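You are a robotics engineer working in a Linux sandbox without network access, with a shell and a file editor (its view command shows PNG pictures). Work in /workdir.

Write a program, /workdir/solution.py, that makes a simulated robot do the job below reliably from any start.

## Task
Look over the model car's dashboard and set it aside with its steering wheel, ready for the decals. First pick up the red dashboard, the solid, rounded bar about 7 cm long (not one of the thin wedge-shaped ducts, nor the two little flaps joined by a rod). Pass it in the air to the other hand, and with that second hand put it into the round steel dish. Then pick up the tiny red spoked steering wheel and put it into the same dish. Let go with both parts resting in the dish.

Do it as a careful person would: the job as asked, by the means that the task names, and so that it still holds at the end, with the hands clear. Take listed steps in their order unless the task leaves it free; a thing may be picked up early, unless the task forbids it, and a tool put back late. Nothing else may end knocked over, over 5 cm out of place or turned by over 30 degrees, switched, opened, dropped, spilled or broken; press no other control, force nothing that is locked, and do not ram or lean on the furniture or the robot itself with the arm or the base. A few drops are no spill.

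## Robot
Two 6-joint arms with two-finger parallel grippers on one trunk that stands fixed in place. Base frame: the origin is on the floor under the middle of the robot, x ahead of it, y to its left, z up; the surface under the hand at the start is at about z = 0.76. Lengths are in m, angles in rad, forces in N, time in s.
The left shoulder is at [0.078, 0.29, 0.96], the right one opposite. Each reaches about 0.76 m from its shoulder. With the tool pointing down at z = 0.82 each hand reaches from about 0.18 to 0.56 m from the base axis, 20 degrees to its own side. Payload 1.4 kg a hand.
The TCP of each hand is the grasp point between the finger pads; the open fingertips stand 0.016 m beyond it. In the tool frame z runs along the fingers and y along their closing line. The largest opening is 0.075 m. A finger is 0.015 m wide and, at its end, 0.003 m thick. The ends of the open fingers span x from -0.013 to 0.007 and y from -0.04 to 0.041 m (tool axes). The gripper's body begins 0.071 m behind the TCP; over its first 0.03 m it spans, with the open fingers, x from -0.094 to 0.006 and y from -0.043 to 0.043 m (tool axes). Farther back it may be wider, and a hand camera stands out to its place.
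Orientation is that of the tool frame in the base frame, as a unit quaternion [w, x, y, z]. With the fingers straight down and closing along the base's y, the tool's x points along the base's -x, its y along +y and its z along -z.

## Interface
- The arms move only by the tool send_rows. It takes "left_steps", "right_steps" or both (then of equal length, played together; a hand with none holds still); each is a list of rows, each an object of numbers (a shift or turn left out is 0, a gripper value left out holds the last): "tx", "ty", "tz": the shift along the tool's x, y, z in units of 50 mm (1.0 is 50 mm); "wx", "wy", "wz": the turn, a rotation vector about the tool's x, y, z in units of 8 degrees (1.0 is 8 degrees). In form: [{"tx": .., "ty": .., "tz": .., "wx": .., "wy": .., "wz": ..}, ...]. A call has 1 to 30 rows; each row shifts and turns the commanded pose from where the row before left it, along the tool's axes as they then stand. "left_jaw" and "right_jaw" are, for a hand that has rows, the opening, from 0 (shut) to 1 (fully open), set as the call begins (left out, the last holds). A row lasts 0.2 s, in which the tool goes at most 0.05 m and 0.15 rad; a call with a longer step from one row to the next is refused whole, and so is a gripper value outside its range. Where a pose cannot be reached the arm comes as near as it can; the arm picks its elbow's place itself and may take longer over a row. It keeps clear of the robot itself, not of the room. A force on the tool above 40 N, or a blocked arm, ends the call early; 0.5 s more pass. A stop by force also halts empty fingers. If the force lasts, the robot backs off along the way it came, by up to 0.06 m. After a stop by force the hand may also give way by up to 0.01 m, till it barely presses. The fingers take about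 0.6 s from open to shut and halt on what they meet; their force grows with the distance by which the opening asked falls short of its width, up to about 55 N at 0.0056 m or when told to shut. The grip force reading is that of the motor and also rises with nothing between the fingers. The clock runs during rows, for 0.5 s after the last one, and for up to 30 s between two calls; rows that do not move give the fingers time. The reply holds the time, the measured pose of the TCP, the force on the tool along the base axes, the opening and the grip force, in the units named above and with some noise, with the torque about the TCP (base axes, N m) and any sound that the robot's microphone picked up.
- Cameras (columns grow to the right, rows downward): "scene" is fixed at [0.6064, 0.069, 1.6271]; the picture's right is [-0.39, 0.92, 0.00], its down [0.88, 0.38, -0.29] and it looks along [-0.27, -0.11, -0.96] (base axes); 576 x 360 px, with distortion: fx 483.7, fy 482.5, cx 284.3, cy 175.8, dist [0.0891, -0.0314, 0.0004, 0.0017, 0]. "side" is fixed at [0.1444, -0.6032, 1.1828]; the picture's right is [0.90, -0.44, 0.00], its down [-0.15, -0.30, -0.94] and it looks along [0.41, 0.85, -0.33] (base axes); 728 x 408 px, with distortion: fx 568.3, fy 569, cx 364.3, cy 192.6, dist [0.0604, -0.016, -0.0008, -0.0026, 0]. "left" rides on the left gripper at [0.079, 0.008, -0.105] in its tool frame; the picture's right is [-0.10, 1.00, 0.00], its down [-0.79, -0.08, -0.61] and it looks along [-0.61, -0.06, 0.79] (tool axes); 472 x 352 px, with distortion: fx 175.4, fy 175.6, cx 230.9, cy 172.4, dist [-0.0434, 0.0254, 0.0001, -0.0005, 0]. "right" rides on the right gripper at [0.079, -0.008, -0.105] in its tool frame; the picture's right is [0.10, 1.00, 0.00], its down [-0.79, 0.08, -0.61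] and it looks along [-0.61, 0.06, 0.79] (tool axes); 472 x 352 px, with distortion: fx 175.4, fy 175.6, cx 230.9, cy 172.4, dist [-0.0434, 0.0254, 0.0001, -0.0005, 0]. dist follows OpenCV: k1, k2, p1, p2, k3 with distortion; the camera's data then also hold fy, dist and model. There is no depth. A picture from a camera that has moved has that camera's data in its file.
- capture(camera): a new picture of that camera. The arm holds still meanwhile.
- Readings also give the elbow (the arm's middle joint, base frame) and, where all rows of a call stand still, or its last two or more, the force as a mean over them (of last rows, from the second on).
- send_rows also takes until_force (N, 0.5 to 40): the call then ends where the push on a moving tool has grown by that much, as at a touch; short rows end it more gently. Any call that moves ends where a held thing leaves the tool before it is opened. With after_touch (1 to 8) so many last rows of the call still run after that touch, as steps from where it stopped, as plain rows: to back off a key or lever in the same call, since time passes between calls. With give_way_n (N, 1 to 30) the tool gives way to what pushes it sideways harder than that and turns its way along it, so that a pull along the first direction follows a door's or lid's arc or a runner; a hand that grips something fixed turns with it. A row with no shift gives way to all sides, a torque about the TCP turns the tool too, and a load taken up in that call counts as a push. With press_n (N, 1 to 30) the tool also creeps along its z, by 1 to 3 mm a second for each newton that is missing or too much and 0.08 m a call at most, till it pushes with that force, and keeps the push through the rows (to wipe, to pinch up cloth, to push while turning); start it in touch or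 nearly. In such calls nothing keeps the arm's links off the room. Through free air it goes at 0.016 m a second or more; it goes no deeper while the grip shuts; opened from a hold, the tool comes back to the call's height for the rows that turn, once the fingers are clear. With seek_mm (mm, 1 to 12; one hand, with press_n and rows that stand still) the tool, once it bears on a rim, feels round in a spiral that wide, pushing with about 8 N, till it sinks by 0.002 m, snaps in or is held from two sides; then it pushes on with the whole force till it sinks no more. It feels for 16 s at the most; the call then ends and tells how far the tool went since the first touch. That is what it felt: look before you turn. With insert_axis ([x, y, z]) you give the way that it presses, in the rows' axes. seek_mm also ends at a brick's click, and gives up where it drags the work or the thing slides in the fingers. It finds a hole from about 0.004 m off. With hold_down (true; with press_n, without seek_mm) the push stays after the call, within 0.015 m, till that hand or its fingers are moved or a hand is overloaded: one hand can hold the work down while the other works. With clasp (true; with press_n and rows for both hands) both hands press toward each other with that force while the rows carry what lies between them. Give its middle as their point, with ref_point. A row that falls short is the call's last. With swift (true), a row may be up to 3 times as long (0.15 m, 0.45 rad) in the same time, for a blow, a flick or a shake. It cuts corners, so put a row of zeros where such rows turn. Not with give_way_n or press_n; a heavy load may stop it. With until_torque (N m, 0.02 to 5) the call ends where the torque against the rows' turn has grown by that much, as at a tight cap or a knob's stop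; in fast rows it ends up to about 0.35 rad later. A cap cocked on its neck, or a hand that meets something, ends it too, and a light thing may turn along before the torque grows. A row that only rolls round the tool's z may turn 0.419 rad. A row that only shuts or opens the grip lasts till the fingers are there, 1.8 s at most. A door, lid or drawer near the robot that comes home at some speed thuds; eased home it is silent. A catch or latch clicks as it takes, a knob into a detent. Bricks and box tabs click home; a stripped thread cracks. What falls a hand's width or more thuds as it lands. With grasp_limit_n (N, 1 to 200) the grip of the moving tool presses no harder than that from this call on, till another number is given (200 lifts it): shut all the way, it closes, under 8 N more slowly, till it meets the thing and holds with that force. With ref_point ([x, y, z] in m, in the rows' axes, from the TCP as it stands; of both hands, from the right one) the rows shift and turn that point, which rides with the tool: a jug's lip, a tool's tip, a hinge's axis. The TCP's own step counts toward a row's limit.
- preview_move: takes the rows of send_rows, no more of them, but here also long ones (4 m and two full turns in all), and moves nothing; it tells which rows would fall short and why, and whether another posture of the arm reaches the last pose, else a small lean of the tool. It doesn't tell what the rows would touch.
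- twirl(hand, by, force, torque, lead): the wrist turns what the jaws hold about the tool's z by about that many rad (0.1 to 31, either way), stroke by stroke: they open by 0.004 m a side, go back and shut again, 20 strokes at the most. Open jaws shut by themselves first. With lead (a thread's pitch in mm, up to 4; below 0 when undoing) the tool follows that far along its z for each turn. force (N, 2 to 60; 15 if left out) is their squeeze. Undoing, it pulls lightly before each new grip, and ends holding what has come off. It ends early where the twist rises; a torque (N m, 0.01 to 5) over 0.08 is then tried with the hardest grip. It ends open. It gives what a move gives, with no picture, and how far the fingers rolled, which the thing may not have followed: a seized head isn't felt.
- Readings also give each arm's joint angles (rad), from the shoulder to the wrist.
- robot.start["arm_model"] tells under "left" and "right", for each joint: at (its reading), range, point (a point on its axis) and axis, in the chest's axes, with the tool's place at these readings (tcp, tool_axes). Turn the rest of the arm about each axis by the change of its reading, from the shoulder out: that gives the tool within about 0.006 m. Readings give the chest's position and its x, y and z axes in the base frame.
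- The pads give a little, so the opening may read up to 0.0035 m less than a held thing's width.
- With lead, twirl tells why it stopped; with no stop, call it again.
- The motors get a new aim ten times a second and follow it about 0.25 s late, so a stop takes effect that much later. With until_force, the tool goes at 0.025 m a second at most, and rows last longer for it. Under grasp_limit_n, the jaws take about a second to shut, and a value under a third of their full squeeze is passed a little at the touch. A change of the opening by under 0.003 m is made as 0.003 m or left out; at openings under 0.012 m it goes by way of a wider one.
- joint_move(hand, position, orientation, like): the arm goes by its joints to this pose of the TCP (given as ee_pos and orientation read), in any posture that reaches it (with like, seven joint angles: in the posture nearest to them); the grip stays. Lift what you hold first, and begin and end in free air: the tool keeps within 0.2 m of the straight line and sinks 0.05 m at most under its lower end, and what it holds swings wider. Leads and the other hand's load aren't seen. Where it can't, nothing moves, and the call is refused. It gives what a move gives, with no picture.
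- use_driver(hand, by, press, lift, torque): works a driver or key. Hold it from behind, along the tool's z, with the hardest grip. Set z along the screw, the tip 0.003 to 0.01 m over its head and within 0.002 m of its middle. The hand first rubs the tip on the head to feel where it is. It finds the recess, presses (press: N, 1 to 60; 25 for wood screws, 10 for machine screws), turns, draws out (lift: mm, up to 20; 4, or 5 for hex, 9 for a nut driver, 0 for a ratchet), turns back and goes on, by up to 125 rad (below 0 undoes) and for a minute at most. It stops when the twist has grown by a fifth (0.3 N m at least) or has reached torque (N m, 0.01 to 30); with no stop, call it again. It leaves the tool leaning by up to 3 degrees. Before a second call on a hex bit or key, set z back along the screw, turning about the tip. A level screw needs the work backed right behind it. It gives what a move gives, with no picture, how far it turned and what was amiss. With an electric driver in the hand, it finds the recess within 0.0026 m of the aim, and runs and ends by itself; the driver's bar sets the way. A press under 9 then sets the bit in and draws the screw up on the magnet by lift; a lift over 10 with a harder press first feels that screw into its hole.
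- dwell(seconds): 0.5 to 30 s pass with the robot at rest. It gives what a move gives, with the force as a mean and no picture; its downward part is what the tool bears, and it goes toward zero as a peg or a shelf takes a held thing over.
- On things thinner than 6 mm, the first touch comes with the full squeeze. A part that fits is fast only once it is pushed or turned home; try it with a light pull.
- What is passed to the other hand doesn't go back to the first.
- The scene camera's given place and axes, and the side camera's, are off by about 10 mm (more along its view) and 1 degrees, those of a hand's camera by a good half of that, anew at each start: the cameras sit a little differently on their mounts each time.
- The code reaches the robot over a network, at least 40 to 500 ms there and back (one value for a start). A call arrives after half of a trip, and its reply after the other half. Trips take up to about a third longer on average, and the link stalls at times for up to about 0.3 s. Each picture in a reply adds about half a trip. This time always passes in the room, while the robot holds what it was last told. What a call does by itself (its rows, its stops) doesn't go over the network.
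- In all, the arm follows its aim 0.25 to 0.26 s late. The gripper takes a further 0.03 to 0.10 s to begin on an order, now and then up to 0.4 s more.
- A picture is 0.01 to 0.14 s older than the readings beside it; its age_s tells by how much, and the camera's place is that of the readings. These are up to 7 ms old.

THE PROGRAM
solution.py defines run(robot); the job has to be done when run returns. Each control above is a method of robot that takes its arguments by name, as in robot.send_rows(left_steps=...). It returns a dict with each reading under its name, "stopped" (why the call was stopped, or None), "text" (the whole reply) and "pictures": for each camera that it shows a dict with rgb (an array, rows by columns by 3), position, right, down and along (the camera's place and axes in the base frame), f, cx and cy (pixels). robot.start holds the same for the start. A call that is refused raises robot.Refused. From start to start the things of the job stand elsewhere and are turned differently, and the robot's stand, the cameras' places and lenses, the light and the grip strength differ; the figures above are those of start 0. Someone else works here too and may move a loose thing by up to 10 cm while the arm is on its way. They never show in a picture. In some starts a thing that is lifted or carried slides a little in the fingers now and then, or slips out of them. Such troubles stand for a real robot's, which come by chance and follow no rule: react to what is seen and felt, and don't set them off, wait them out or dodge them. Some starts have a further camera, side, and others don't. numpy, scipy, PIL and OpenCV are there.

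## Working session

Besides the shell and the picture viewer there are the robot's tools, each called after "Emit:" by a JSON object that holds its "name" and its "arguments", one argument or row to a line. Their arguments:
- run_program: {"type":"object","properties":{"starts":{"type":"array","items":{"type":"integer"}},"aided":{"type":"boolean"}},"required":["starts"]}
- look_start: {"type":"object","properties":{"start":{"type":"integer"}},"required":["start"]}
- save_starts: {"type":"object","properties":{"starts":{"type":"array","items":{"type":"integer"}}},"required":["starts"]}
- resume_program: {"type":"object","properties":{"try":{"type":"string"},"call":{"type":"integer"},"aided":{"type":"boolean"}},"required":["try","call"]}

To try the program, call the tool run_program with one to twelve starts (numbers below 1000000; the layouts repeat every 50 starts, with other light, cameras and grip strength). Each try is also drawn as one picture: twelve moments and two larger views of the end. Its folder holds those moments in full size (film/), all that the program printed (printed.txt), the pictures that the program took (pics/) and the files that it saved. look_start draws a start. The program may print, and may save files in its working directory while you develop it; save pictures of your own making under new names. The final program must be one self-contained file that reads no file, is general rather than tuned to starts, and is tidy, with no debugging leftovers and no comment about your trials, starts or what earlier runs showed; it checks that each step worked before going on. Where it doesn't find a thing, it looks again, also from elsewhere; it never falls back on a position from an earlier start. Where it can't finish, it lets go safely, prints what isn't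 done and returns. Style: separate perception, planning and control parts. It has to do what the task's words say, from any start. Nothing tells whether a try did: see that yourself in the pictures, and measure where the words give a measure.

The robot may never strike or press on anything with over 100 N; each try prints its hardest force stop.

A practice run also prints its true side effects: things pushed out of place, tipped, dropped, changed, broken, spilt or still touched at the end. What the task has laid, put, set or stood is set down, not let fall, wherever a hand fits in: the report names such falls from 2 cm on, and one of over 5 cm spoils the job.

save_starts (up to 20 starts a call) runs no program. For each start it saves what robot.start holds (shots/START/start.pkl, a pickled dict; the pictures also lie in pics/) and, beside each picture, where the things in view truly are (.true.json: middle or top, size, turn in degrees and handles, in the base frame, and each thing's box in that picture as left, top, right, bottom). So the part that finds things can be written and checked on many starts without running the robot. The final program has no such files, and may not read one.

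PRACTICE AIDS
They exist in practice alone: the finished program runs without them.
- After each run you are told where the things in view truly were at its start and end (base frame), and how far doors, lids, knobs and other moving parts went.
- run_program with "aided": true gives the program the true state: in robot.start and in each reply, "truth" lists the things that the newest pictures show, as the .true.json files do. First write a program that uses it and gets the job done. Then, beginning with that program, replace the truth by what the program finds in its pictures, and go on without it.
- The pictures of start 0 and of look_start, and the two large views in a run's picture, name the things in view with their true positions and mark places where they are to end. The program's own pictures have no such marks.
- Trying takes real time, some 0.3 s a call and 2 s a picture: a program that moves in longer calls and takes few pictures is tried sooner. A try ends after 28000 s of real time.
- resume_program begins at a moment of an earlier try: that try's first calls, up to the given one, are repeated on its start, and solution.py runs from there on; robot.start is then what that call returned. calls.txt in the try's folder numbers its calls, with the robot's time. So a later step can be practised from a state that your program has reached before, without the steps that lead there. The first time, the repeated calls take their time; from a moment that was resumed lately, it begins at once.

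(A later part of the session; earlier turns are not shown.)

```bash
cd /workdir && sh dev/build.sh && wc -l src/*.py solution.py && cat dev/build.sh && cat src/1_head.py && cat src/2_perception.py
```

```text
   156 src/1_head.py
   507 src/2_perception.py
   306 src/3_planning.py
   484 src/4_control.py
  1494 solution.py
  2947 total
cd /workdir; cat src/[1-4]_*.py > solution.py; [ "$1" = final ] || cat dev/tail.py >> solution.py; python -c "exec(open('solution.py').read())"
"""Set a model car's dashboard and steering wheel aside in the steel dish.

One hand picks the dashboard up and passes it in the air to the other, which lays it in the
dish; the steering wheel is then laid beside it. The fixed cameras only tell roughly where
things are. Every grasp and release is aimed with the hand cameras, relative to the fingers.

Poses are 4x4 matrices; lengths are in m and angles in rad.
"""
from collections import Counter
from contextlib import suppress
from dataclasses import dataclass, replace
from functools import partial
from itertools import cycle

import cv2
import numpy as np
from numpy.linalg import inv, norm
from scipy import ndimage
from scipy.linalg import block_diag
from scipy.spatial import cKDTree
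from scipy.spatial.transform import Rotation

DEG = np.pi / 180
DOWN = np.array([0.0, 0.0, -1.0])
STILL = np.eye(4)
NO_POINTS = np.zeros((0, 2))
TABLE_Z = 0.76
BENCH_MIDDLE = np.array([0.5, 0.0, TABLE_Z])
BENCH_RADIUS = 0.48
BENCH_NEAREST_X = 0.25
REACH = 0.72
COARSEST_PIXEL = 0.0037

DASHBOARD_LENGTH = 0.067
DASHBOARD_THICKNESS = 0.008
# Its widths from above, hood end first, as shares of its length: lying flat, and standing on its edge.
DASHBOARD_PROFILES = np.array([[18, 28, 28, 21, 20, 18, 13, 10], [14, 18, 17, 11, 10, 10, 10, 8]]) / 100
WHEEL_RADIUS = 0.008
WHEEL_RIM_HEIGHTS = (0.003, 0.0003)  # lying face up, and face down
DISH_RADIUS = 0.042
DISH_FLOOR_RADIUS = 0.029
DISH_HEIGHT = 0.017
DISH_DEPTH = 0.0155
BESIDE_DISH = 0.08

FULL_OPENING = 0.075
TIP_Z = 0.016
FINGER_EDGE_X = 0.006
# Sections of a finger from tip to root, in tool axes: z, x of the sloping edge, and the
# thickness at the straight and at the sloping edge.
FINGER_SECTIONS = ((TIP_Z, -0.0050, 0.0027, 0.002), (-0.0114, -0.0293, 0.0075, 0.003),
                   (-0.035, -0.0502, 0.0172, 0.005), (-0.060, -0.0940, 0.0330, 0.015))
# The outermost corners of the fingers' roots and of the hand camera.
BODY_POINTS = np.array([(x, side * y, z) for side in (-1, 1) for x, y, z in (
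    (-0.110, 0.045, -0.055), (0.006, 0.045, -0.055), (0.075, 0.030, -0.090), (0.108, 0.030, -0.110))])
CAMERA_PLACE = (0.079, 0.0, -0.105)
PINCH_Z = 0.013
# How far each joint trails its aim before friction lets it move.
JOINT_LAG = np.array([0.2, 0.6, 0.25, 0.1, 0.2, 0.25]) * DEG

# Fingertip heights at which a hand stops to look on its way down.
OVER_PART = (0.06, 0.026)
OVER_RIM = (0.026, 0.010)
SLIDING_HEIGHT = 0.005
CARRY_HEIGHT = 0.04
HANDOVER_HEIGHT = 0.06
HANDOVER_SPACING = 0.023
STANDOFFS = (0.06, 0.03)
TAKING_OPENING = 0.034
FINGER_GAP = 0.011
SIDESTEPS = np.array([0, 3, -3, 6, -6]) / 1000  # of the open fingers, away from a neighbour
RELEASE_GAP = 0.009
DASHBOARD_GRIP = 20
WHEEL_GRIP = 8
STEP_LIMIT = 30
REPEAT_LIMIT = 5
# The tool orientations from which plans are chosen.
HEADINGS = np.arange(0, 360, 10) * DEG
ROLLS = np.arange(-50, 51, 5) * DEG
PITCHES = np.arange(-35, 16, 5) * DEG
# Holds on the dashboard: the end left free (1 is the thin one), and the offset from its middle
# toward the thin end.
HOLDS = ((1, 0.0), (-1, 0.005))
# Places and headings from which the left hand looks over the bench; mirrored for the right.
LOOKOUTS = ((0.40, 0.15, -20 * DEG), (0.46, 0.02, -35 * DEG), (0.30, 0.05, -45 * DEG), (0.42, 0.32, 5 * DEG))


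class Setback(Exception):
    """A step did not work; the job may try again."""


# --------------------------------------------------------------------------------------------
# Geometry
# --------------------------------------------------------------------------------------------

def pose_of(axes=np.eye(3), origin=(0, 0, 0)):
    """A pose, or a stack of poses for a stack of axes."""
    pose = np.tile(np.eye(4), np.shape(axes)[:-2] + (1, 1))
    pose[..., :3, :3], pose[..., :3, 3] = axes, origin
    return pose


def shift(x=0.0, y=0.0, z=0.0):
    return pose_of(origin=(x, y, z))


def turn(x=0.0, y=0.0, z=0.0):
    return pose_of(cv2.Rodrigues(np.array([x, y, z], float))[0])


def nudge(parameters):
    """Poses from three shifts and a rotation vector each."""
    return pose_of(Rotation.from_rotvec(parameters[..., 3:]).as_matrix(), parameters[..., :3])


def rotation_vector(pose):
    return Rotation.from_matrix(pose[..., :3, :3]).as_rotvec()


def close_to(pose, other, distance, angle):
    """Whether two poses agree, heights aside."""
    return norm((pose - other)[:2, 3]) < distance and norm(rotation_vector(inv(pose) @ other)) < angle


def apply(pose, points):
    """Transform points by one pose or by a stack of poses."""
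    return np.asarray(points) @ np.swapaxes(pose[..., :3, :3], -1, -2) + (
        pose[..., None, :3, 3] if pose.ndim > 2 else pose[:3, 3])


def unit(vectors):
    return vectors / (norm(vectors, axis=-1, keepdims=True) + 1e-12)


def grid(*axes):
    return np.stack(np.meshgrid(*axes, indexing="ij"), -1)


def circle(radius, count):
    bearings = np.linspace(0, 2 * np.pi, count, endpoint=False)
    return radius * np.column_stack([np.cos(bearings), np.sin(bearings), np.zeros(count)])


def finger_sections(opening):
    """Corners of both fingers, indexed by finger, section and corner."""
    finger = np.array([[(FINGER_EDGE_X, 0, z), (FINGER_EDGE_X, straight, z), (x, sloping, z), (x, 0, z)]
                       for z, x, straight, sloping in FINGER_SECTIONS]) + (0, opening / 2, 0)
    return np.stack([finger, finger * (1, -1, 1)])


def fingertip_points(opening):
    """Points along the edges of the last few centimetres of both fingers."""
    sections = finger_sections(opening)
    return np.linspace(sections[:, 0], sections[:, 1], 8).reshape(-1, 3)


# --------------------------------------------------------------------------------------------
# Perception
# --------------------------------------------------------------------------------------------

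def redness(rgb):
    """About 0 on grey and on warm light, and 0.3 to 1 on the red plastic."""
    logs = np.log(rgb.astype(np.float32) + 20)
    bright = logs.sum(2) >= np.percentile(logs.sum(2), 60)
    logs -= np.median(logs[bright] - logs[bright].mean(1, keepdims=True), 0)
    return logs[..., 0] - logs[..., 1] - np.maximum(logs[..., 1] - logs[..., 2], 0)


def sample(image, pixels, outside=0.0):
    return ndimage.map_coordinates(image, [pixels[..., 1], pixels[..., 0]], output=np.float32,
                                   order=1, cval=outside)


def grow(mask, cells):
    size = 2 * int(round(cells)) + 1
    return cv2.dilate(mask.astype(np.uint8), cv2.getStructuringElement(cv2.MORPH_ELLIPSE, (size, size))) > 0


class View:
    """A picture with its camera's lens and pose."""

    def __init__(self, picture):
        rgb = np.asarray(picture["rgb"])
        axes = np.column_stack([picture[name] for name in ("right", "down", "along")])
        self.pose = pose_of(Rotation.from_matrix(axes).as_matrix(), picture["position"])
        self.focal = np.array([picture["f"], picture.get("fy", picture["f"])])
        self.middle = np.array([picture["cx"], picture["cy"]])
        self.field = 1.25 * norm(self.middle / self.focal)
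        self.distortion = picture.get("dist", np.zeros(5))
        self.red = redness(rgb)
        self.light = cv2.GaussianBlur(rgb[..., 1].astype(np.float32), (0, 0), 0.6)
        self.tone = np.log(self.light + 20)
        self.detail = self.tone - cv2.GaussianBlur(self.tone, (0, 0), 3)
        self.hidden = np.zeros(self.red.shape, bool)

    def lens(self, points):
        """Pixels of points given in the camera's frame; those out of view land beyond the border."""
        k1, k2, p1, p2, k3 = self.distortion
        depth = np.maximum(points[..., 2], norm(points[..., :2], axis=-1) / self.field + 1e-9)
        x, y = points[..., 0] / depth, points[..., 1] / depth
        r2 = x * x + y * y
        radial = 1 + r2 * (k1 + r2 * (k2 + r2 * k3))
        bent = np.stack([x * radial + 2 * p1 * x * y + p2 * (r2 + 2 * x * x),
                         y * radial + 2 * p2 * x * y + p1 * (r2 + 2 * y * y)], -1)
        return bent * self.focal + self.middle

    def project(self, points):
        return self.lens(apply(inv(self.pose), points))

    def mask_of(self, solids):
        """Silhouette of convex solids whose corners are given in the camera's frame."""
        mask = np.zeros(self.red.shape, np.uint8)
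        for corners in solids:
            cv2.fillConvexPoly(mask, cv2.convexHull(np.round(self.lens(corners)).astype(np.int32)), 1)
        return mask > 0

    def hide(self, points):
        """Mark what a convex solid hides."""
        self.hidden |= self.mask_of([apply(inv(self.pose), points)])

    def ride_on(self, tool, mount, opening):
        """Place a hand camera by its calibrated mount and mark what its own gripper hides."""
        body = grid([-0.094, 0.008], [-0.055, 0.055], [-0.058, -0.110]).reshape(-1, 3)
        self.pose = tool @ mount
        self.hidden = self.mask_of(apply(inv(mount), [*finger_solids(opening), body]))
        self.hidden[-25:] = True
        return self


class Chart:
    """A view redrawn on a level plane around a point, so that things can be measured on it."""

    def __init__(self, view, centre, z, radius, step):
        offsets = np.arange(-radius, radius, step)
        points = grid(centre[0] + offsets, centre[1] + offsets, [z])[:, :, 0]
        pixels = view.project(points)
        rays = view.pose[:3, 3] - points
        resolved = norm(rays, axis=-1) ** 2 < COARSEST_PIXEL * view.focal[0] * rays[..., 2]
        self.points, self.xy, self.step = points, points[..., :2], step
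        self.seen = resolved & (sample(view.hidden, pixels, outside=1.0) < 0.5)
        self.red = sample(view.red, pixels) * self.seen
        self.light = sample(view.light, pixels)

    def smooth(self, image, size):
        return cv2.GaussianBlur(image.astype(np.float32), (0, 0), size / self.step)

    def ring(self, inner, outer):
        """Kernel that averages over a ring, and the bearing of each of its cells."""
        reach = int(np.ceil(outer / self.step))
        x, y = np.mgrid[-reach:reach + 1, -reach:reach + 1] * self.step
        kernel = (np.hypot(x, y) >= inner) & (np.hypot(x, y) <= outer)
        return kernel / kernel.sum(), np.arctan2(y, x)

    def ring_mean(self, image, inner, outer):
        return cv2.filter2D(image.astype(np.float32), -1, self.ring(inner, outer)[0],
                            borderType=cv2.BORDER_CONSTANT)

    def slopes(self):
        """Relative change of brightness per mm, along x and y."""
        usable = ~grow(~self.seen, 0.004 / self.step)
        return np.array(np.gradient(np.log(self.smooth(self.light, 0.0008) + 20))) * usable * 0.001 / self.step

    def clutter(self):
        """Points on the outlines of whatever lies on the table; soft shadows have none."""
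        return self.xy[(norm(self.slopes(), axis=0) > 0.05) | (self.red > 0.3)]


@dataclass
class Outline:
    """Points on a dark model's outline in one view; `place` maps parameters to the model's pose in the camera."""
    view: View
    place: callable
    points: np.ndarray
    normals: np.ndarray
    faintest, plainest = 0.06, 0.7
    reaches = 5, 4, 3, 2, 2, 2

    def pixels(self, parameters):
        return self.view.lens(apply(self.place(parameters), self.points))

    def step(self, image, pixels, span):
        return sample(image, pixels + span * self.normals) - sample(image, pixels - span * self.normals)

    def rise(self, pixels, span):
        """How much brighter the picture is outside the outline than inside."""
        return self.step(self.view.tone, pixels, span)

    def contrast(self, candidates):
        """How plainly the picture shows the outline, for each set of parameters."""
        return np.clip(self.rise(self.pixels(candidates), 2), -self.plainest, self.plainest).sum(1)

    def edges(self, parameters, reach):
        """The strongest edge across the outline near each point, and whether there is one."""
        steps = np.arange(-reach, reach + 0.01, 0.25)
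        lines = self.pixels(parameters) + steps[:, None, None] * self.normals
        rise = ndimage.gaussian_filter1d(self.rise(lines, 0.75), 1.5, axis=0, mode="nearest")
        best = rise.argmax(0)
        return lines[best, np.arange(len(best))], (rise.max(0) > self.faintest) & (best > 0) & (best < len(steps) - 1)


class FineOutline(Outline):
    """The outline of a thing that is only a few pixels across."""
    reaches = 2, 2, 1.5, 1.5


class ShinyOutline(Outline):
    """The outline of bright metal: a sharp step in brightness either way, unlike a shadow's."""
    faintest, plainest = 0.04, 0.15
    reaches = 3, 3, 2, 2, 2

    def rise(self, pixels, span):
        return np.abs(self.step(self.view.detail, pixels, span))


def fit_outlines(outlines_at, start, spread):
    """Fit parameters, expected within `spread` of zero, so that outlines lie on the pictures' edges.

    Returns them with the share of outline points that found their edge.
    """
    parameters, spread = np.array(start, float), np.array(spread)
    for reach in outlines_at(parameters)[0].reaches:
        outlines = outlines_at(parameters)
        edges, found = zip(*(outline.edges(parameters, reach) for outline in outlines))
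        found = np.concatenate(found)
        if found.sum() < 12:
            return parameters, 0.0

        def gaps(values):
            return np.concatenate([((outline.pixels(values) - edge) * outline.normals).sum(1)
                                   for outline, edge in zip(outlines, edges)])

        for _ in range(4):
            gap = gaps(parameters)
            slope = np.column_stack([(gaps(parameters + 1e-5 * d) - gap) / 1e-5 for d in np.eye(len(spread))])
            weight = found / (1 + (4 * gap / reach) ** 2) / 0.4 ** 2
            parameters = parameters - np.linalg.solve(slope.T * weight @ slope + np.diag(spread ** -2),
                                                      slope.T @ (weight * gap) + parameters / spread ** 2)
    return parameters, np.mean(found & (np.abs(gaps(parameters)) < 0.4 * reach))


def search_outlines(outlines_at, candidates, spread, ranks):
    """Fit outlines from a few sets of parameters, chosen by their rank in contrast."""
    contrast = sum(outline.contrast(candidates) for outline in outlines_at(0 * candidates[0]))
    return [fit_outlines(outlines_at, candidates[i], spread) for i in np.argsort(-contrast)[ranks]]


def ring_normals(pixels):
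    """Outward normals of a closed round outline."""
    normals = unit((np.roll(pixels, 1, 0) - np.roll(pixels, -1, 0))[:, ::-1] * (1, -1))
    return normals * np.sign(np.sum(normals * (pixels - pixels.mean(0))))


def finger_solids(opening):
    """Both fingers as convex pieces."""
    sections = finger_sections(opening)
< truncated lines 364-386 >
...d):
    """Search shifts of up to `search` and a few turns for the fingers; a far-fetched fit must be plainly better."""
    offsets = np.arange(-search, search + 1e-6, 0.003)
    shifts, turns = grid(*[offsets] * 3, [0], [0], [0]).reshape(-1, 6), 1.2 * np.diag(spread)[3:]
    fits = [fit for turned in (0, *turns, *-turns)
            for fit in search_outlines(outlines_at, shifts + turned, spread, ranks=[0, 10])]
    parameters, quality = max(fits, key=lambda fit: fit[1] - 0.02 * np.sum((fit[0] / spread) ** 2))
    return nudge(parameters), quality


def calibrate_mount(mount, shots):
    """Correct a hand camera's pose on its tool from (view, opening) shots of its own fingers."""
    def place(parameters):
        return inv(mount @ nudge(parameters))

    correction, quality = fit_fingers(
        lambda parameters: [finger_outline(view, place, parameters, opening) for view, opening in shots],
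        search=0.018, spread=[0.006] * 3 + [0.5 * DEG] * 3)
    return mount @ correction, quality


def locate_other_hand(view, tool, opening, other_view, other_tool, other_opening):
    """Where the other tool truly is as reckoned from this one, each camera seeing the other's fingers."""
    def other_in_camera(parameters):
        return inv(view.pose) @ other_tool @ nudge(parameters)

    def this_in_other_camera(parameters):
        return inv(other_view.pose) @ other_tool @ inv(other_tool @ nudge(parameters)) @ tool

    correction, quality = fit_fingers(
        lambda parameters: [finger_outline(view, other_in_camera, parameters, other_opening),
                            finger_outline(other_view, this_in_other_camera, parameters, opening)],
        search=0.030, spread=[0.015] * 3 + [5 * DEG] * 3)
    plausible = norm(correction[:3, 3]) < 0.05 and norm(rotation_vector(correction)) < 18 * DEG
    return other_tool @ correction if quality > 0.5 and plausible else None


class RedPart:
    """A red patch on a chart, measured along its long axis, which points to the thinner end."""

    def __init__(self, points, step, up=-DOWN):
        axis = np.linalg.eigh(np.cov(points.T))[1][:, 1]
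        along = (points - points.mean(0)) @ axis
        self.axis = axis if along.max() > -along.min() else -axis
        self.across = self.axis[::-1] * (-1, 1)
        self.centre = points.mean(0) + axis * (along.max() + along.min()) / 2
        self.length = np.ptp(along) + step
        self.area = len(points) * step ** 2
        self.points, self.step, self.up = points, step, up

    def section(self, offset):
        """Middle and width of the stretch that a fingertip covers at this offset from the centre."""
        local = (self.points - self.centre) @ np.column_stack([self.axis, self.across])
        away = np.abs(local[:, 0] - offset)
        low, high = np.percentile(local[away <= away.min() + 0.005, 1], [1, 99])
        return self.centre + offset * self.axis + (low + high) / 2 * self.across, high - low + self.step

    def dashboard_misfit(self, distance):
        """Around 1 for the dashboard's size and taper, far more for other shapes. Sizes are less sure from near by."""
        counts = np.histogram(self.points @ self.axis, DASHBOARD_PROFILES.shape[1])[0]
        profile = counts * len(counts) * (self.step / self.length) ** 2
        taper = np.min(norm(profile - DASHBOARD_PROFILES, axis=1) / norm(DASHBOARD_PROFILES, axis=1))
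        filled = self.area / (cv2.contourArea(cv2.convexHull(self.points.astype(np.float32))) + 1e-9)
        return (((self.length - DASHBOARD_LENGTH - 0.001) / (0.003 + 0.0005 / distance)) ** 2
                + (taper / 0.16) ** 2 + (max(0, 0.8 - filled) / 0.06) ** 2)


def nearest(parts, expected, limit):
    """The part nearest to where it is expected, or None if there is none within the limit."""
    parts = sorted(parts, key=lambda part: norm(part.centre - expected.centre))
    return parts[0] if parts and norm(parts[0].centre - expected.centre) < limit else None


def red_parts(chart, lenient):
    """The red patches on a chart, including stretches that are pale with glare; unless lenient, only whole ones."""
    threshold = np.clip(0.45 * ndimage.maximum_filter(chart.red, int(0.007 / chart.step)), 0.09, 0.22)
    mask = ~grow(~grow(chart.red > threshold, 0.001 / chart.step), 0.001 / chart.step)
    labels, _ = ndimage.label(ndimage.binary_fill_holes(mask))
    cut_off = [] if lenient else np.unique(labels[~ndimage.binary_erosion(chart.seen, iterations=2)])
    parts = []
    for label, window in enumerate(ndimage.find_objects(labels), 1):
        cells = labels[window] == label
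        if label not in cut_off and cells.sum() * chart.step ** 2 > 40e-6 and chart.red[window][cells].max() > 0.25:
            parts.append(RedPart(chart.xy[window][cells], chart.step))
    return parts


def find_dashboards(view, centre, radius, step, lenient=False):
    """Red parts shaped like the dashboard, the likeliest first."""
    misfit = partial(RedPart.dashboard_misfit, distance=view.pose[2, 3] - centre[2])
    parts = sorted(red_parts(Chart(view, centre, centre[2] + 0.005, radius, step), lenient), key=misfit)
    return [part for part in parts if misfit(part) < (12 if lenient else 6.5)]


def wheel_axis(view, hub):
    """The wheel's axis, from the ellipse of its rim. It lies flat, so this shows how the hand truly leans."""
    edge = circle(WHEEL_RADIUS, 60)

    def place(parameters):
        return inv(view.pose) @ shift(*hub) @ nudge(parameters)

    def outlines_at(parameters):
        return [FineOutline(view, place, edge, ring_normals(view.lens(apply(place(parameters), edge))))]

    parameters, quality = fit_outlines(outlines_at, np.zeros(6), [0.02] * 3 + [4 * DEG] * 3)
    return nudge(parameters)[:3, 2] if quality > 0.9 else -DOWN


def find_wheels(view, centre, radius, step, rim_height, lenient=False):
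    """Lone, round, openwork red spots of the steering wheel's size, the likeliest first."""
    chart = Chart(view, centre, centre[2] + rim_height, radius, step)
    inside, around = (0, WHEEL_RADIUS + 0.0005), (WHEEL_RADIUS + 0.003, WHEEL_RADIUS + 0.006)
    red = chart.ring_mean(np.minimum(chart.red, 0.5), *inside) - chart.ring_mean(np.minimum(chart.red, 0.5), *around)
    rings = np.array([0.6, 0.9, 1.3, 1.6])[:, None, None] * circle(WHEEL_RADIUS, 32)
    offsets = np.linspace(-0.004, 0.004, 17)
    spoilt = 35 if lenient else 10  # per cent of the rim
    found = []
    for x, y in chart.xy[(red > 0.04) & (red == ndimage.maximum_filter(red, int(0.02 / step)))]:
        points = grid(x + offsets, y + offsets, [centre[2] + rim_height]).reshape(-1, 1, 1, 3) + rings
        tones = sample(view.tone, view.project(points))
        best = np.sort(tones[:, 2] - tones[:, 1])[:, :20].sum(1).argmax()
        spokes, rim, ground, _ = tones[best]
        faint, typical, plain = np.maximum(np.percentile(ground - rim, [spoilt, 50, 75]), 0)
        roundness = faint / (plain + 0.04)
        openness = np.percentile(spokes - rim, 85) / (typical + 0.02)
        lone = np.percentile(sample(view.red, view.project(points[best, 3])), 100 - 0.8 * spoilt) < 0.15
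        if lone and roundness > 0.25 and openness > -0.6:
            wheel = points[best, :2].reshape(-1, 3)
            found.append((roundness + min(openness, 0), RedPart(wheel[:, :2], step, wheel_axis(view, wheel.mean(0)))))
    return [wheel for _, wheel in sorted(found, key=lambda entry: -entry[0])]


@dataclass
class Dish:
    """The steel dish, by the middle of its rim."""
    rim: np.ndarray

    @property
    def centre(self):
        return self.rim[:2]

    @property
    def foot(self):
        return self.rim - (0, 0, DISH_HEIGHT)

    @property
    def edge(self):
        return self.rim + circle(DISH_RADIUS, 36)


def fit_dish(view, rim, slack=0.018):
    """Fit the dish's rim near a point, allowing for a tilt of the camera; also give the share of it that shows."""
    covered = grow(view.hidden | (view.red > 0.3), 2)
    edge = circle(DISH_RADIUS, 90)
    sight = unit(rim - view.pose[:3, 3])
    level = unit(np.cross(sight, DOWN))
    freedoms = block_diag([level, np.cross(level, sight), sight], [level, np.cross(level, DOWN)])

    def place(parameters):
        return inv(view.pose) @ shift(*rim) @ nudge(parameters @ freedoms)

    def outlines_at(parameters):
        pixels = view.lens(apply(place(parameters), edge))
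        keep = sample(covered, pixels, outside=1.0) < 0.5
        return [ShinyOutline(view, place, edge[keep], ring_normals(pixels)[keep])]

    offsets = np.linspace(-slack, slack, 2 * int(slack / 0.0025) + 1)
    candidates = grid(offsets, offsets, np.linspace(-1.2, 1.2, 5) * slack, np.linspace(-9, 9, 5) * DEG, [0])
    fits = search_outlines(outlines_at, candidates.reshape(-1, 5), [0.02, 0.02, 0.008] + [4 * DEG] * 2,
                           ranks=[0, 2, 5, 10, 20, 40])
    parameters, quality = max(fits, key=lambda fit: fit[1])
    return Dish(rim + (parameters @ freedoms)[:3]), quality * min(len(outlines_at(parameters)[0].points) / 55, 1)


def find_dishes(view, centre, radius, step):
    """Round, dark-walled things of the dish's size, the likeliest first."""
    chart = Chart(view, centre, centre[2] + DISH_HEIGHT, radius, step)
    usable = ~grow(~chart.seen | (chart.red > 0.3), 0.004 / step)
    slopes = chart.slopes() * usable
    slopes *= norm(slopes, axis=0) / (norm(slopes, axis=0) ** 2 + 0.02 ** 2)
    band = DISH_RADIUS - 0.002, DISH_RADIUS + 0.002
    kernel, bearing = chart.ring(*band)
    outward = sum(cv2.filter2D(slope.astype(np.float32), -1, kernel * wave(bearing), borderType=cv2.BORDER_CONSTANT)
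                  for slope, wave in zip(slopes, (np.cos, np.sin)))
    outward /= np.maximum(chart.ring_mean(usable, *band), 0.5)
    peaks = (outward > 0.45) & (outward == ndimage.maximum_filter(outward, int(0.06 / step)))
    rims = [np.append(xy, centre[2] + DISH_HEIGHT) for xy in chart.xy[peaks]]
    ratings = outward[peaks] * [fit_dish(view, rim)[1] for rim in rims]
    return [Dish(rims[i]) for i in np.argsort(-ratings) if ratings[i] > 0.45]


def locate_dish(view, dish):
    """The dish as seen from close by, also if it has been moved a little. None if it is not there."""
    fits = [fit_dish(view, dish.rim, slack=0.006)]
    if fits[0][1] < 0.85:
        guesses = [dish] + find_dishes(view, dish.foot, 0.17, 0.001)
        fits += [fit_dish(view, guess.rim) for guess in guesses if norm(guess.centre - dish.centre) < 0.14]
    fits = [fit for fit in fits if fit[1] > 0.62 and abs(fit[0].rim[2] - DISH_HEIGHT - TABLE_Z) < 0.033]
    return max(fits, key=lambda fit: fit[1] - 2 * norm(fit[0].rim - dish.rim))[0] if fits else None


@dataclass
class Contents:
    """What lies in the dish: its red points, reckoned from the dish's middle, and which parts they are."""
    points: np.ndarray
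    dashboard: bool = False
    wheel: bool = False


def shows_wheel(view, chart, region):
    """Whether a region of a chart has a small red spot, the hub, with a thin dark red ring around it."""
    red = np.minimum(chart.red, 0.7)
    spots = chart.ring_mean(red - ndimage.grey_opening(red, footprint=chart.ring(0, 0.0045)[0] > 0), 0, 0.003)
    hubs = chart.points[region & (spots > 0.13)][:, None]
    inner, rim, outer = (sample(view.red - view.tone, view.project(hubs + circle(scale * WHEEL_RADIUS, 32)))
                         for scale in (0.6, 0.9, 1.25))
    return np.any(np.mean((rim > outer) & (rim - (inner + outer) / 2 > 0.055), axis=1) > 0.52)


def survey_dish(view, dish):
    """A red strip right across the dish is the dashboard; the wheel is looked for beside it."""
    chart = Chart(view, dish.centre, dish.rim[2] - 0.008, DISH_RADIUS + 0.01, 0.0005)
    offsets = chart.xy - dish.centre
    inside = norm(offsets, axis=-1) < DISH_RADIUS
    threshold = np.clip(0.6 * np.percentile(chart.red[inside], 95), 0.18, 0.38)  # steel mirrors red faintly
    points = offsets[inside & (chart.red > threshold)]

    shifts = np.linspace(-0.012, 0.012, 13)
    strips = nudge(grid(shifts, shifts, [-0.008], [0], [0], np.arange(0, 180, 4) * DEG).reshape(-1, 6))
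    strip = grid(np.linspace(-0.03, 0.03, 21), [-0.002, 0, 0.002], [0]).reshape(-1, 3)
    reds = sample(view.red, view.project(dish.rim + apply(strips, strip)))
    best = np.minimum(reds, 2 * threshold).mean(1).argmax()
    dashboard = np.mean(reds[best] > 0.15) > 0.7
    floor = norm(offsets, axis=-1) < DISH_FLOOR_RADIUS
    if dashboard:
        points = np.vstack([points, apply(strips[best], strip)[:, :2]])
        floor &= np.abs((offsets - strips[best, :2, 3]) @ strips[best, :2, 1]) > 0.009
    return Contents(points, dashboard, shows_wheel(view, chart, floor))


def wheels_beside(view, dish):
    """Steering wheels that lie on the table close to the dish, in its shadow or partly under its rim."""
    view.hide(dish.edge)
    wheels = find_wheels(view, dish.foot, BESIDE_DISH + 0.02, 0.0005, WHEEL_RIM_HEIGHTS[0], lenient=True)
    return [wheel for wheel in wheels if norm(wheel.centre - dish.centre) < BESIDE_DISH]


@dataclass
class Surroundings:
    """The dish, the table's height, and outline points of the other things near a part."""
    dish: Dish
    table: float
    clutter: np.ndarray


def clutter_around(view, part, table):
    """Outline points of the other things near a part."""
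    points = Chart(view, part.centre, table + 0.003, 0.08, 0.001).clutter()
    return points[cKDTree(part.points).query(points)[0] > 0.005]


def measure_held_bar(tool, views):
    """The held dashboard's pose in the tool's frame and its width where the second hand is to take it.

    Its free end is the space beside the fingers that both views show as red. None if that is unclear.
    """
    step = 0.001
    space = grid(np.arange(0.008, 0.070, step), np.arange(-0.022, 0.022, step), np.arange(-0.035, 0.055, step))
    red = np.array([sample(view.red, view.project(apply(tool, space))) for view in views])
    labels, _ = ndimage.label((red.min(0) > 0.08) & (red.max(0) > 0.2))  # one face may be pale with glare
    at_fingers = np.bincount(labels[:10].ravel(), minlength=2)[1:]
    if at_fingers.max() < 40:
        return None
    points = space[labels == at_fingers.argmax() + 1]
    spine = np.array([points[points[:, 0] == x].mean(0) for x in np.unique(points[:, 0])])
    axis = np.linalg.eigh(np.cov(np.vstack([spine, [(0, 0, PINCH_Z)] * 4]).T))[1][:, 2]
    axis *= np.sign(axis[0])
    under = unit(np.cross(axis, (0, 1, 0)))
    frame = pose_of(np.column_stack([axis, np.cross(under, axis), under]), (0, 0, PINCH_Z))
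    local = apply(inv(frame), points)
    away = np.abs(local[:, 0] - HANDOVER_SPACING)
    low, high = np.percentile(local[away <= away.min() + 0.005], [1, 99], axis=0)
    centre = np.append(local[:, 0].max() - DASHBOARD_LENGTH / 2, (low + high)[1:] / 2)
    plausible = np.all(np.abs(centre) < (0.02, 0.008, 0.01)) and np.all((high - low)[1:] < (0.026, 0.02))
    return (frame @ shift(*centre), high[1] - low[1] + step) if plausible else None
```

```bash
cd /workdir && cat src/3_planning.py
```

```text
# --------------------------------------------------------------------------------------------
# Planning
# --------------------------------------------------------------------------------------------

class Arm:
    """An arm's kinematics, for many poses at once."""

    def __init__(self, readings, side):
        model = {name: np.array(value) for name, value in readings["arm_model"][side].items()}
        chest = pose_of(np.transpose(readings["chest axes"]), readings["chest position"])
        self.moving = moving = np.ptp(model["range"], axis=1) > 0
        self.home, self.limits = model["at"][moving], model["range"][moving] + (DEG, -DEG)
        self.points = apply(chest, model["point"][moving])
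        self.axes = unit(model["axis"][moving] @ chest[:3, :3].T)
        self.tool = chest @ pose_of(Rotation.from_matrix(model["tool_axes"].T).as_matrix(), model["tcp"])
        upper_arm, forearm = unit(np.diff(self.points[1:4], axis=0))
        self.limits[2, 0] = self.home[2] - np.arccos(upper_arm @ forearm) + 20 * DEG

    def distance(self, thing):
        return norm(thing.centre - self.points[0, :2])

    def forward(self, angles):
        """Tool poses for rows of joint angles, and their Jacobians."""
        chain, axes, points = np.eye(4)[None], [], []
        for axis, point, angle in zip(self.axes, self.points, (angles - self.home).T):
            chain = chain @ pose_of(Rotation.from_rotvec(np.outer(angle, axis)).as_matrix(), point) @ shift(*-point)
            axes.append(chain[:, :3, :3] @ axis)
            points.append(chain[:, :3, :3] @ point + chain[:, :3, 3])
        poses = chain @ self.tool
        jacobians = np.concatenate([np.cross(axes, poses[:, :3, 3] - points), axes], 2)
        return poses, jacobians.transpose(1, 2, 0)

    def solve(self, poses, seed=None):
        """Joint angles nearest to tool poses, and the least angle left to a limit (below 0: out of reach).

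        From given seed angles the position is kept, and the orientation gives way if it must.
        """
        angles = np.tile(self.home, (len(poses), 1)) if seed is None else seed
        weights = np.repeat([1, 0.1 if seed is None else 0.02], 3)
        for _ in range(22):
            reached, jacobians = self.forward(angles)
            error = weights * np.hstack([(poses - reached)[:, :3, 3], rotation_vector(poses @ inv(reached))])
            slopes = jacobians.transpose(0, 2, 1) * weights
            for _ in range(2):  # the second time without the joints that are held by a limit
                normal = slopes @ slopes.transpose(0, 2, 1) + 2e-5 * np.eye(6)
                change = np.linalg.solve(normal, slopes @ error[..., None])[..., 0]
                slopes *= np.where(change > 0, angles < self.limits[:, 1], angles > self.limits[:, 0])[..., None]
            angles = np.clip(angles + np.clip(change, -0.3, 0.3), *self.limits.T)
        margin = np.minimum(angles - self.limits[:, 0], self.limits[:, 1] - angles).min(1)
        return angles, np.where(norm(error, axis=1) < 5e-4, margin, -1)

    def strain(self, poses):
        """A cost that grows as a joint nears its limit."""
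        margin = self.solve(poses)[1]
        return np.where(margin > 2 * DEG, (np.maximum(22 * DEG - margin, 0) / (6 * DEG)) ** 2, np.inf)

    def path(self, first, goal):
        """Joint angles from the given ones to a pose along a straight line, easing in and out."""
        options, margins = self.solve(np.array([goal, goal]), np.array([first, self.home]))
        last = options[np.argmax(margins >= 0)]
        start, end = self.forward(np.array([first, last]))[0][:, :3, 3]
        if norm(end - goal[:3, 3]) > 0.02:
            raise Setback("a pose is out of reach")
        size = max(norm(end - start) / 0.022, norm(last - first) / 0.085)
        share = (1 - np.cos(np.linspace(0, np.pi, int(size + 2 * size ** 0.5) + 3)))[:, None] / 2
        angles = first + share * (last - first)
        poses = self.forward(angles)[0]
        poses[:, :3, 3] = start + share * (end - start)
        return self.solve(poses, angles)[0]


@dataclass
class Load:
    """A held part as a box in the tool's frame. Its x runs along the part, its z toward the underside."""
    pose: np.ndarray
    size: tuple

    def corners(self, margin):
        return apply(self.pose, grid(*[(-1, 1)] * 3).reshape(-1, 3) * (np.array(self.size) / 2 + margin))

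    def points(self):
        """Points along the box's edges, drawn in toward its ends as the parts are."""
        points = grid(np.linspace(-1, 1, 9), [-1, 1], [-1, 1]).reshape(-1, 3)
        points[:, 1:] *= 1 - 0.6 * points[:, :1] ** 4
        return apply(self.pose, points * self.size / 2)


@dataclass
class Grasp:
    """A tool pose with the open fingertips on the table, either side of a spot on a part."""
    pose: np.ndarray
    opening: float
    load: Load
    cost: float
    spot: np.ndarray
    offset: float
    run_up: np.ndarray
    up: np.ndarray

    def station(self, level):
        """The poses on the way down: high over the part, low and clear of the dish, and on the table."""
        return shift(*((0, 0, OVER_PART[0]), self.run_up + (0, 0, OVER_PART[1]), (0, 0, 0))[level]) @ self.pose

    def moved_to(self, part, table):
        """The same grasp on the part as it is now seen."""
        spot, up = np.append(part.section(self.offset)[0], table), unit(self.up + part.up)
        pose = shift(*spot) @ turn(*np.cross(self.up, up)) @ shift(*-self.spot) @ self.pose
        return replace(self, pose=pose, spot=spot, up=up)


def cheapest(costs, further_costs, batch=250):
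    """Index and total of the cheapest option; `further_costs` is only asked about those that may still win."""
    best, lowest = None, np.inf
    for indices in np.array_split(np.argsort(costs), len(costs) // batch + 1):
        if costs[indices[0]] >= lowest:
            break
        totals = costs[indices] + further_costs(indices)
        if totals.min() < lowest:
            best, lowest = indices[totals.argmin()], totals.min()
    return best, lowest


def leanings(headings, rolls, pitches):
    """Tool orientations with the fingers down: x along a heading, rolled about x, then pitched about y."""
    angles = grid(headings, rolls, pitches).reshape(-1, 3)
    return pose_of(Rotation.from_euler("ZXY", angles + (0, np.pi, 0)).as_matrix()), angles.T


def turning_cost(poses, present):
    """A small cost that keeps a plan from flipping between equally good orientations."""
    return np.minimum(norm(rotation_vector(poses @ inv(present)), axis=1) / (15 * DEG), 1.0)


def reach_cost(arm, poses):
    return np.maximum(arm.strain(poses), arm.strain(shift(z=OVER_PART[0]) @ poses))


def rim_overlap(poses, opening, around):
    """How far the open fingers would reach past the dish's rim, with a margin."""
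    points = apply(poses, fingertip_points(opening))
    overlaps = DISH_RADIUS + 0.005 - norm(points[..., :2] - around.dish.centre, axis=-1)
    return np.max(overlaps, axis=1, where=points[..., 2] < around.table + DISH_HEIGHT + 0.003, initial=0)


def plan_run_up(pose, opening, around):
    """The shortest level shift, forward or back, that lets the fingers come down clear of the dish."""
    shifts = np.outer(sorted(range(-15, 16), key=abs), 0.004 * unit(pose[:3, 0] * (1, 1, 0)))
    return shifts[rim_overlap(np.array([shift(*offset) @ pose for offset in shifts]), opening, around).argmin()]


def sidestep_costs(poses, opening, around):
    """How crowded the open fingers would be, for each pose and each sidestep."""
    options = (poses[:, None] @ [shift(y=sidestep) for sidestep in SIDESTEPS]).reshape(-1, 4, 4)
    points = apply(options, fingertip_points(opening))
    gaps = cKDTree(around.clutter).query(points[..., :2], distance_upper_bound=0.007)[0]
    crowding = (np.maximum(0.007 - gaps, 0) / 0.003) ** 2 * (points[..., 2] < around.table + 0.024)
    costs = crowding.max(1) + 4 * crowding.mean(1) + (rim_overlap(options, opening, around) / 0.008) ** 2
    return costs.reshape(len(poses), -1) + (SIDESTEPS / 0.005) ** 2


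def best_grasp(arm, present, poses, pitches, costs, part, end, offset, size, around):
    """Stand each orientation on the table around a part, and take the cheapest that is clear and in reach."""
    spot, opening = np.append(part.section(offset)[0], around.table), size[1] + 2 * FINGER_GAP
    pinches = np.outer(np.clip(-0.012 * pitches, -0.002, 0.0035), (1, 0, 0)) + (0, 0, PINCH_Z)  # near the lower corner
    poses[:, :3, 3] = spot - np.einsum("nij,nj->ni", poses[:, :3, :3], pinches)
    poses[:, 2, 3] += spot[2] - apply(poses, fingertip_points(opening))[..., 2].min(1)
    costs = np.where(apply(poses, BODY_POINTS)[..., 2].min(1) > spot[2] + 0.028, costs, np.inf)
    best, cost = cheapest(costs + turning_cost(poses, present),
                          lambda i: sidestep_costs(poses[i], opening, around).min(1) + reach_cost(arm, poses[i]))
    if best is None:
        return None
    pose = poses[best] @ shift(y=SIDESTEPS[sidestep_costs(poses[[best]], opening, around).argmin()])
    load = Load(shift(*pinches[best]) @ turn(y=-pitches[best]) @ shift(x=-end * offset), size)
    return Grasp(pose, opening, load, cost, spot, offset, plan_run_up(pose, opening, around), part.up)


def plan_dashboard_grasp(arm, present, part, around):
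    """Grasp the dashboard across its width, leaving one end free. None if it is out of reach."""
    grasps = []
    for end, offset in HOLDS:
        heading = np.arctan2(*(end * part.axis)[::-1])
        poses, (headings, rolls, pitches) = leanings(heading + np.arange(-24, 25, 8) * DEG, np.arange(-32, 33, 4) * DEG,
                                                     PITCHES)
        costs = ((headings - heading) / (10 * DEG)) ** 2 + (rolls / (5.5 * DEG)) ** 2 + (pitches / (20 * DEG)) ** 2
        size = DASHBOARD_LENGTH, part.section(offset)[1], DASHBOARD_THICKNESS
        grasps.append(best_grasp(arm, present, poses, pitches, costs, part, end, offset, size, around))
    return min(filter(None, grasps), key=lambda grasp: grasp.cost, default=None)


def plan_wheel_grasp(arm, present, part, around):
    """Grasp the steering wheel across its rim with both fingertips equally low. None if it is out of reach."""
    poses, (_, rolls, pitches) = leanings(HEADINGS, np.arange(-7.5, 8, 1.5) * DEG, PITCHES)
    costs = (poses[:, :3, 1] @ part.up / (1.5 * DEG)) ** 2 + (rolls / (6 * DEG)) ** 2 + (pitches / (10 * DEG)) ** 2
    size = 2 * WHEEL_RADIUS, 2 * WHEEL_RADIUS, WHEEL_RIM_HEIGHTS[0]
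    return best_grasp(arm, present, poses, pitches, costs, part, 1, 0.0, size, around)


def plan_taking(load, side):
    """The second tool's pose in the first one's frame, and its hold on the bar.

    It faces the first along the bar, a quarter turn round. Where the first hand's fingers lean over the
    free end it keeps farther out, and if need be goes in askew; the bar then lines up with its pads.
    """
    axis, centre = load.pose[:3, 0], load.pose[:3, 3]
    spacing = HANDOVER_SPACING + max(-axis[2] * TAKING_OPENING / 2, 0.012 * axis[2])
    along = min((spacing - centre[0]) / axis[0], load.size[0] / 2 - 0.007)
    spare = np.clip((centre[0] + along * axis[0] + 0.002 - HANDOVER_SPACING) / (TAKING_OPENING / 2), 0, 1)
    askew = min(np.arcsin(axis[2]) + np.arcsin(spare), 0)
    depth = TIP_Z - 0.002 - load.size[1] / 2
    across = turn(x=-side * np.pi / 2) @ turn(z=np.pi) @ shift(z=-depth)
    return load.pose @ shift(x=along) @ turn(y=askew) @ across, Load(inv(shift(x=along) @ across), load.size)


def plan_handover(giver, taker, load):
    """The first tool's pose for the handover, and the side from which the second comes.

    The bar is held level over the table, and each tool leans toward its own shoulder.
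    """
    places = grid([0.41, 0.44], [-0.04, 0.0, 0.04], [TABLE_Z + HANDOVER_HEIGHT]).reshape(-1, 3)
    bars, (_, rolls, _) = leanings(HEADINGS, np.array([-55, -45, -35, 35, 45, 55]) * DEG, [0])
    toward_giver = bars[:, 1, 2] * np.sign(taker.points[0, 1]) > 0.3
    bars, rolls = bars[toward_giver], np.tile(rolls[toward_giver], len(places))
    giving = np.concatenate([shift(*place) @ bars for place in places]) @ inv(load.pose)
    taking = giving @ np.where(rolls[:, None, None] > 0, plan_taking(load, 1)[0], plan_taking(load, -1)[0])
    margins = np.min([giver.solve(giving)[1], giver.solve(giving @ shift(z=-STANDOFFS[1]))[1] + 5 * DEG,
                      taker.solve(taking)[1], taker.solve(taking @ shift(z=-STANDOFFS[0]))[1]], 0)
    best = np.argmax(margins - 0.3 * np.abs(np.abs(rolls) - 45 * DEG))
    if margins[best] < 0:
        raise Setback("no pose for the handover is in reach")
    return giving[best], np.sign(rolls[best])


def dish_surface(dish, contents, points):
    """Height of the table, the dish or what lies in it, under each point."""
    floor = dish.rim[2] - DISH_DEPTH
    heights = np.interp(norm(points[..., :2] - dish.centre, axis=-1),
                        [DISH_FLOOR_RADIUS, DISH_RADIUS, DISH_RADIUS + 0.005, DISH_RADIUS + 0.008],
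                        [floor, dish.rim[2], dish.rim[2], floor])
    covered = cKDTree(dish.centre + contents.points).query(points[..., :2], distance_upper_bound=0.002)[0] < 1
    return np.where(covered, dish.rim[2] + 0.003, heights)


def free_spots(contents):
    """The middle of an empty dish, else the roomiest spot on either side of what lies in it."""
    if len(contents.points) == 0:
        return [np.zeros(2)]
    offsets = np.arange(-DISH_FLOOR_RADIUS, DISH_FLOOR_RADIUS, 0.001)
    spots = grid(offsets, offsets).reshape(-1, 2)
    room = np.minimum(cKDTree(contents.points).query(spots)[0], DISH_FLOOR_RADIUS + 0.003 - norm(spots, axis=1))
    first = spots[room.argmax()]
    return [first, spots[np.where(norm(spots - first, axis=1) > 0.032, room, -1).argmax()]]


def slant(poses, dish):
    """How far from straight down the hand camera looks into the dish."""
    return np.arccos(unit(dish.rim - apply(poses, [CAMERA_PLACE])[:, 0]) @ DOWN)


def plan_release(arm, present, load, opening, dish, contents):
    """The tool pose that brings a held part low in the dish, right way up, in plain view and with room to open."""
    turned, (_, rolls, pitches) = leanings(HEADINGS, ROLLS, PITCHES)
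    outline = np.vstack([load.points(), fingertip_points(opening)[::3]])
    underside = (turned @ load.pose)[:, 2, 2]
    poses, costs = [], []
    for spot in free_spots(contents):
        options = turned.copy()
        options[:, :3, 3] = dish.rim + np.append(spot, -DISH_DEPTH) - (turned @ load.pose)[:, :3, 3]
        points = apply(options, outline)
        height = (dish_surface(dish, contents, points) - points[..., 2]).max(1)
        options[:, 2, 3] += height
        cost = ((height / 0.005) ** 2 + (rolls / (40 * DEG)) ** 2 + (pitches / (40 * DEG)) ** 2 + 3 * underside
                + (np.maximum(slant(options, dish) - 50 * DEG, 0) / (7 * DEG)) ** 2)
        poses.append(options)
        costs.append(np.where(apply(options, BODY_POINTS)[..., 2].min(1) > dish.rim[2] + 0.012, cost, np.inf))
    poses = np.concatenate(poses)
    best, cost = cheapest(np.concatenate(costs) + turning_cost(poses, present), lambda i: reach_cost(arm, poses[i]))
    return (None if best is None else poses[best]), cost


def release_cost(arm, load, dish):
    return plan_release(arm, arm.tool, load, 0.015, dish, Contents(NO_POINTS))[1]


def relay_cost(giver, taker, part, dish):
    """How awkward it is for one arm to pick the dashboard up and the other to lay it in the dish."""
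    grasp = plan_dashboard_grasp(giver, giver.tool, part, Surroundings(dish, TABLE_Z, NO_POINTS))
    side = np.sign(giver.points[0, 1])
    return grasp.cost + release_cost(taker, plan_taking(grasp.load, side)[1], dish) if grasp else np.inf


def wheel_cost(arm, part, dish):
    """How awkward it is for an arm to pick the steering wheel up and lay it in the dish."""
    grasp = plan_wheel_grasp(arm, arm.tool, part, Surroundings(dish, TABLE_Z, NO_POINTS))
    return grasp.cost + release_cost(arm, grasp.load, dish) if grasp else np.inf


def plan_inspection(arm, present, dish, elsewhere):
    """A tool pose from which the hand camera looks steeply into the dish, if asked from elsewhere than now."""
    poses = shift(*dish.rim) @ leanings(HEADINGS, ROLLS, PITCHES)[0] @ shift(z=-0.08)
    swing = norm(rotation_vector(poses @ inv(present)), axis=1)
    costs = (slant(poses, dish) / (15 * DEG)) ** 2 + swing / (60 * DEG)
    if elsewhere:
        costs += 100 * (norm(apply(poses, [CAMERA_PLACE])[:, 0] - apply(present, CAMERA_PLACE), axis=1) < 0.08)
    best, _ = cheapest(costs, lambda i: arm.strain(poses[i]))
    return None if best is None else poses[best]
```

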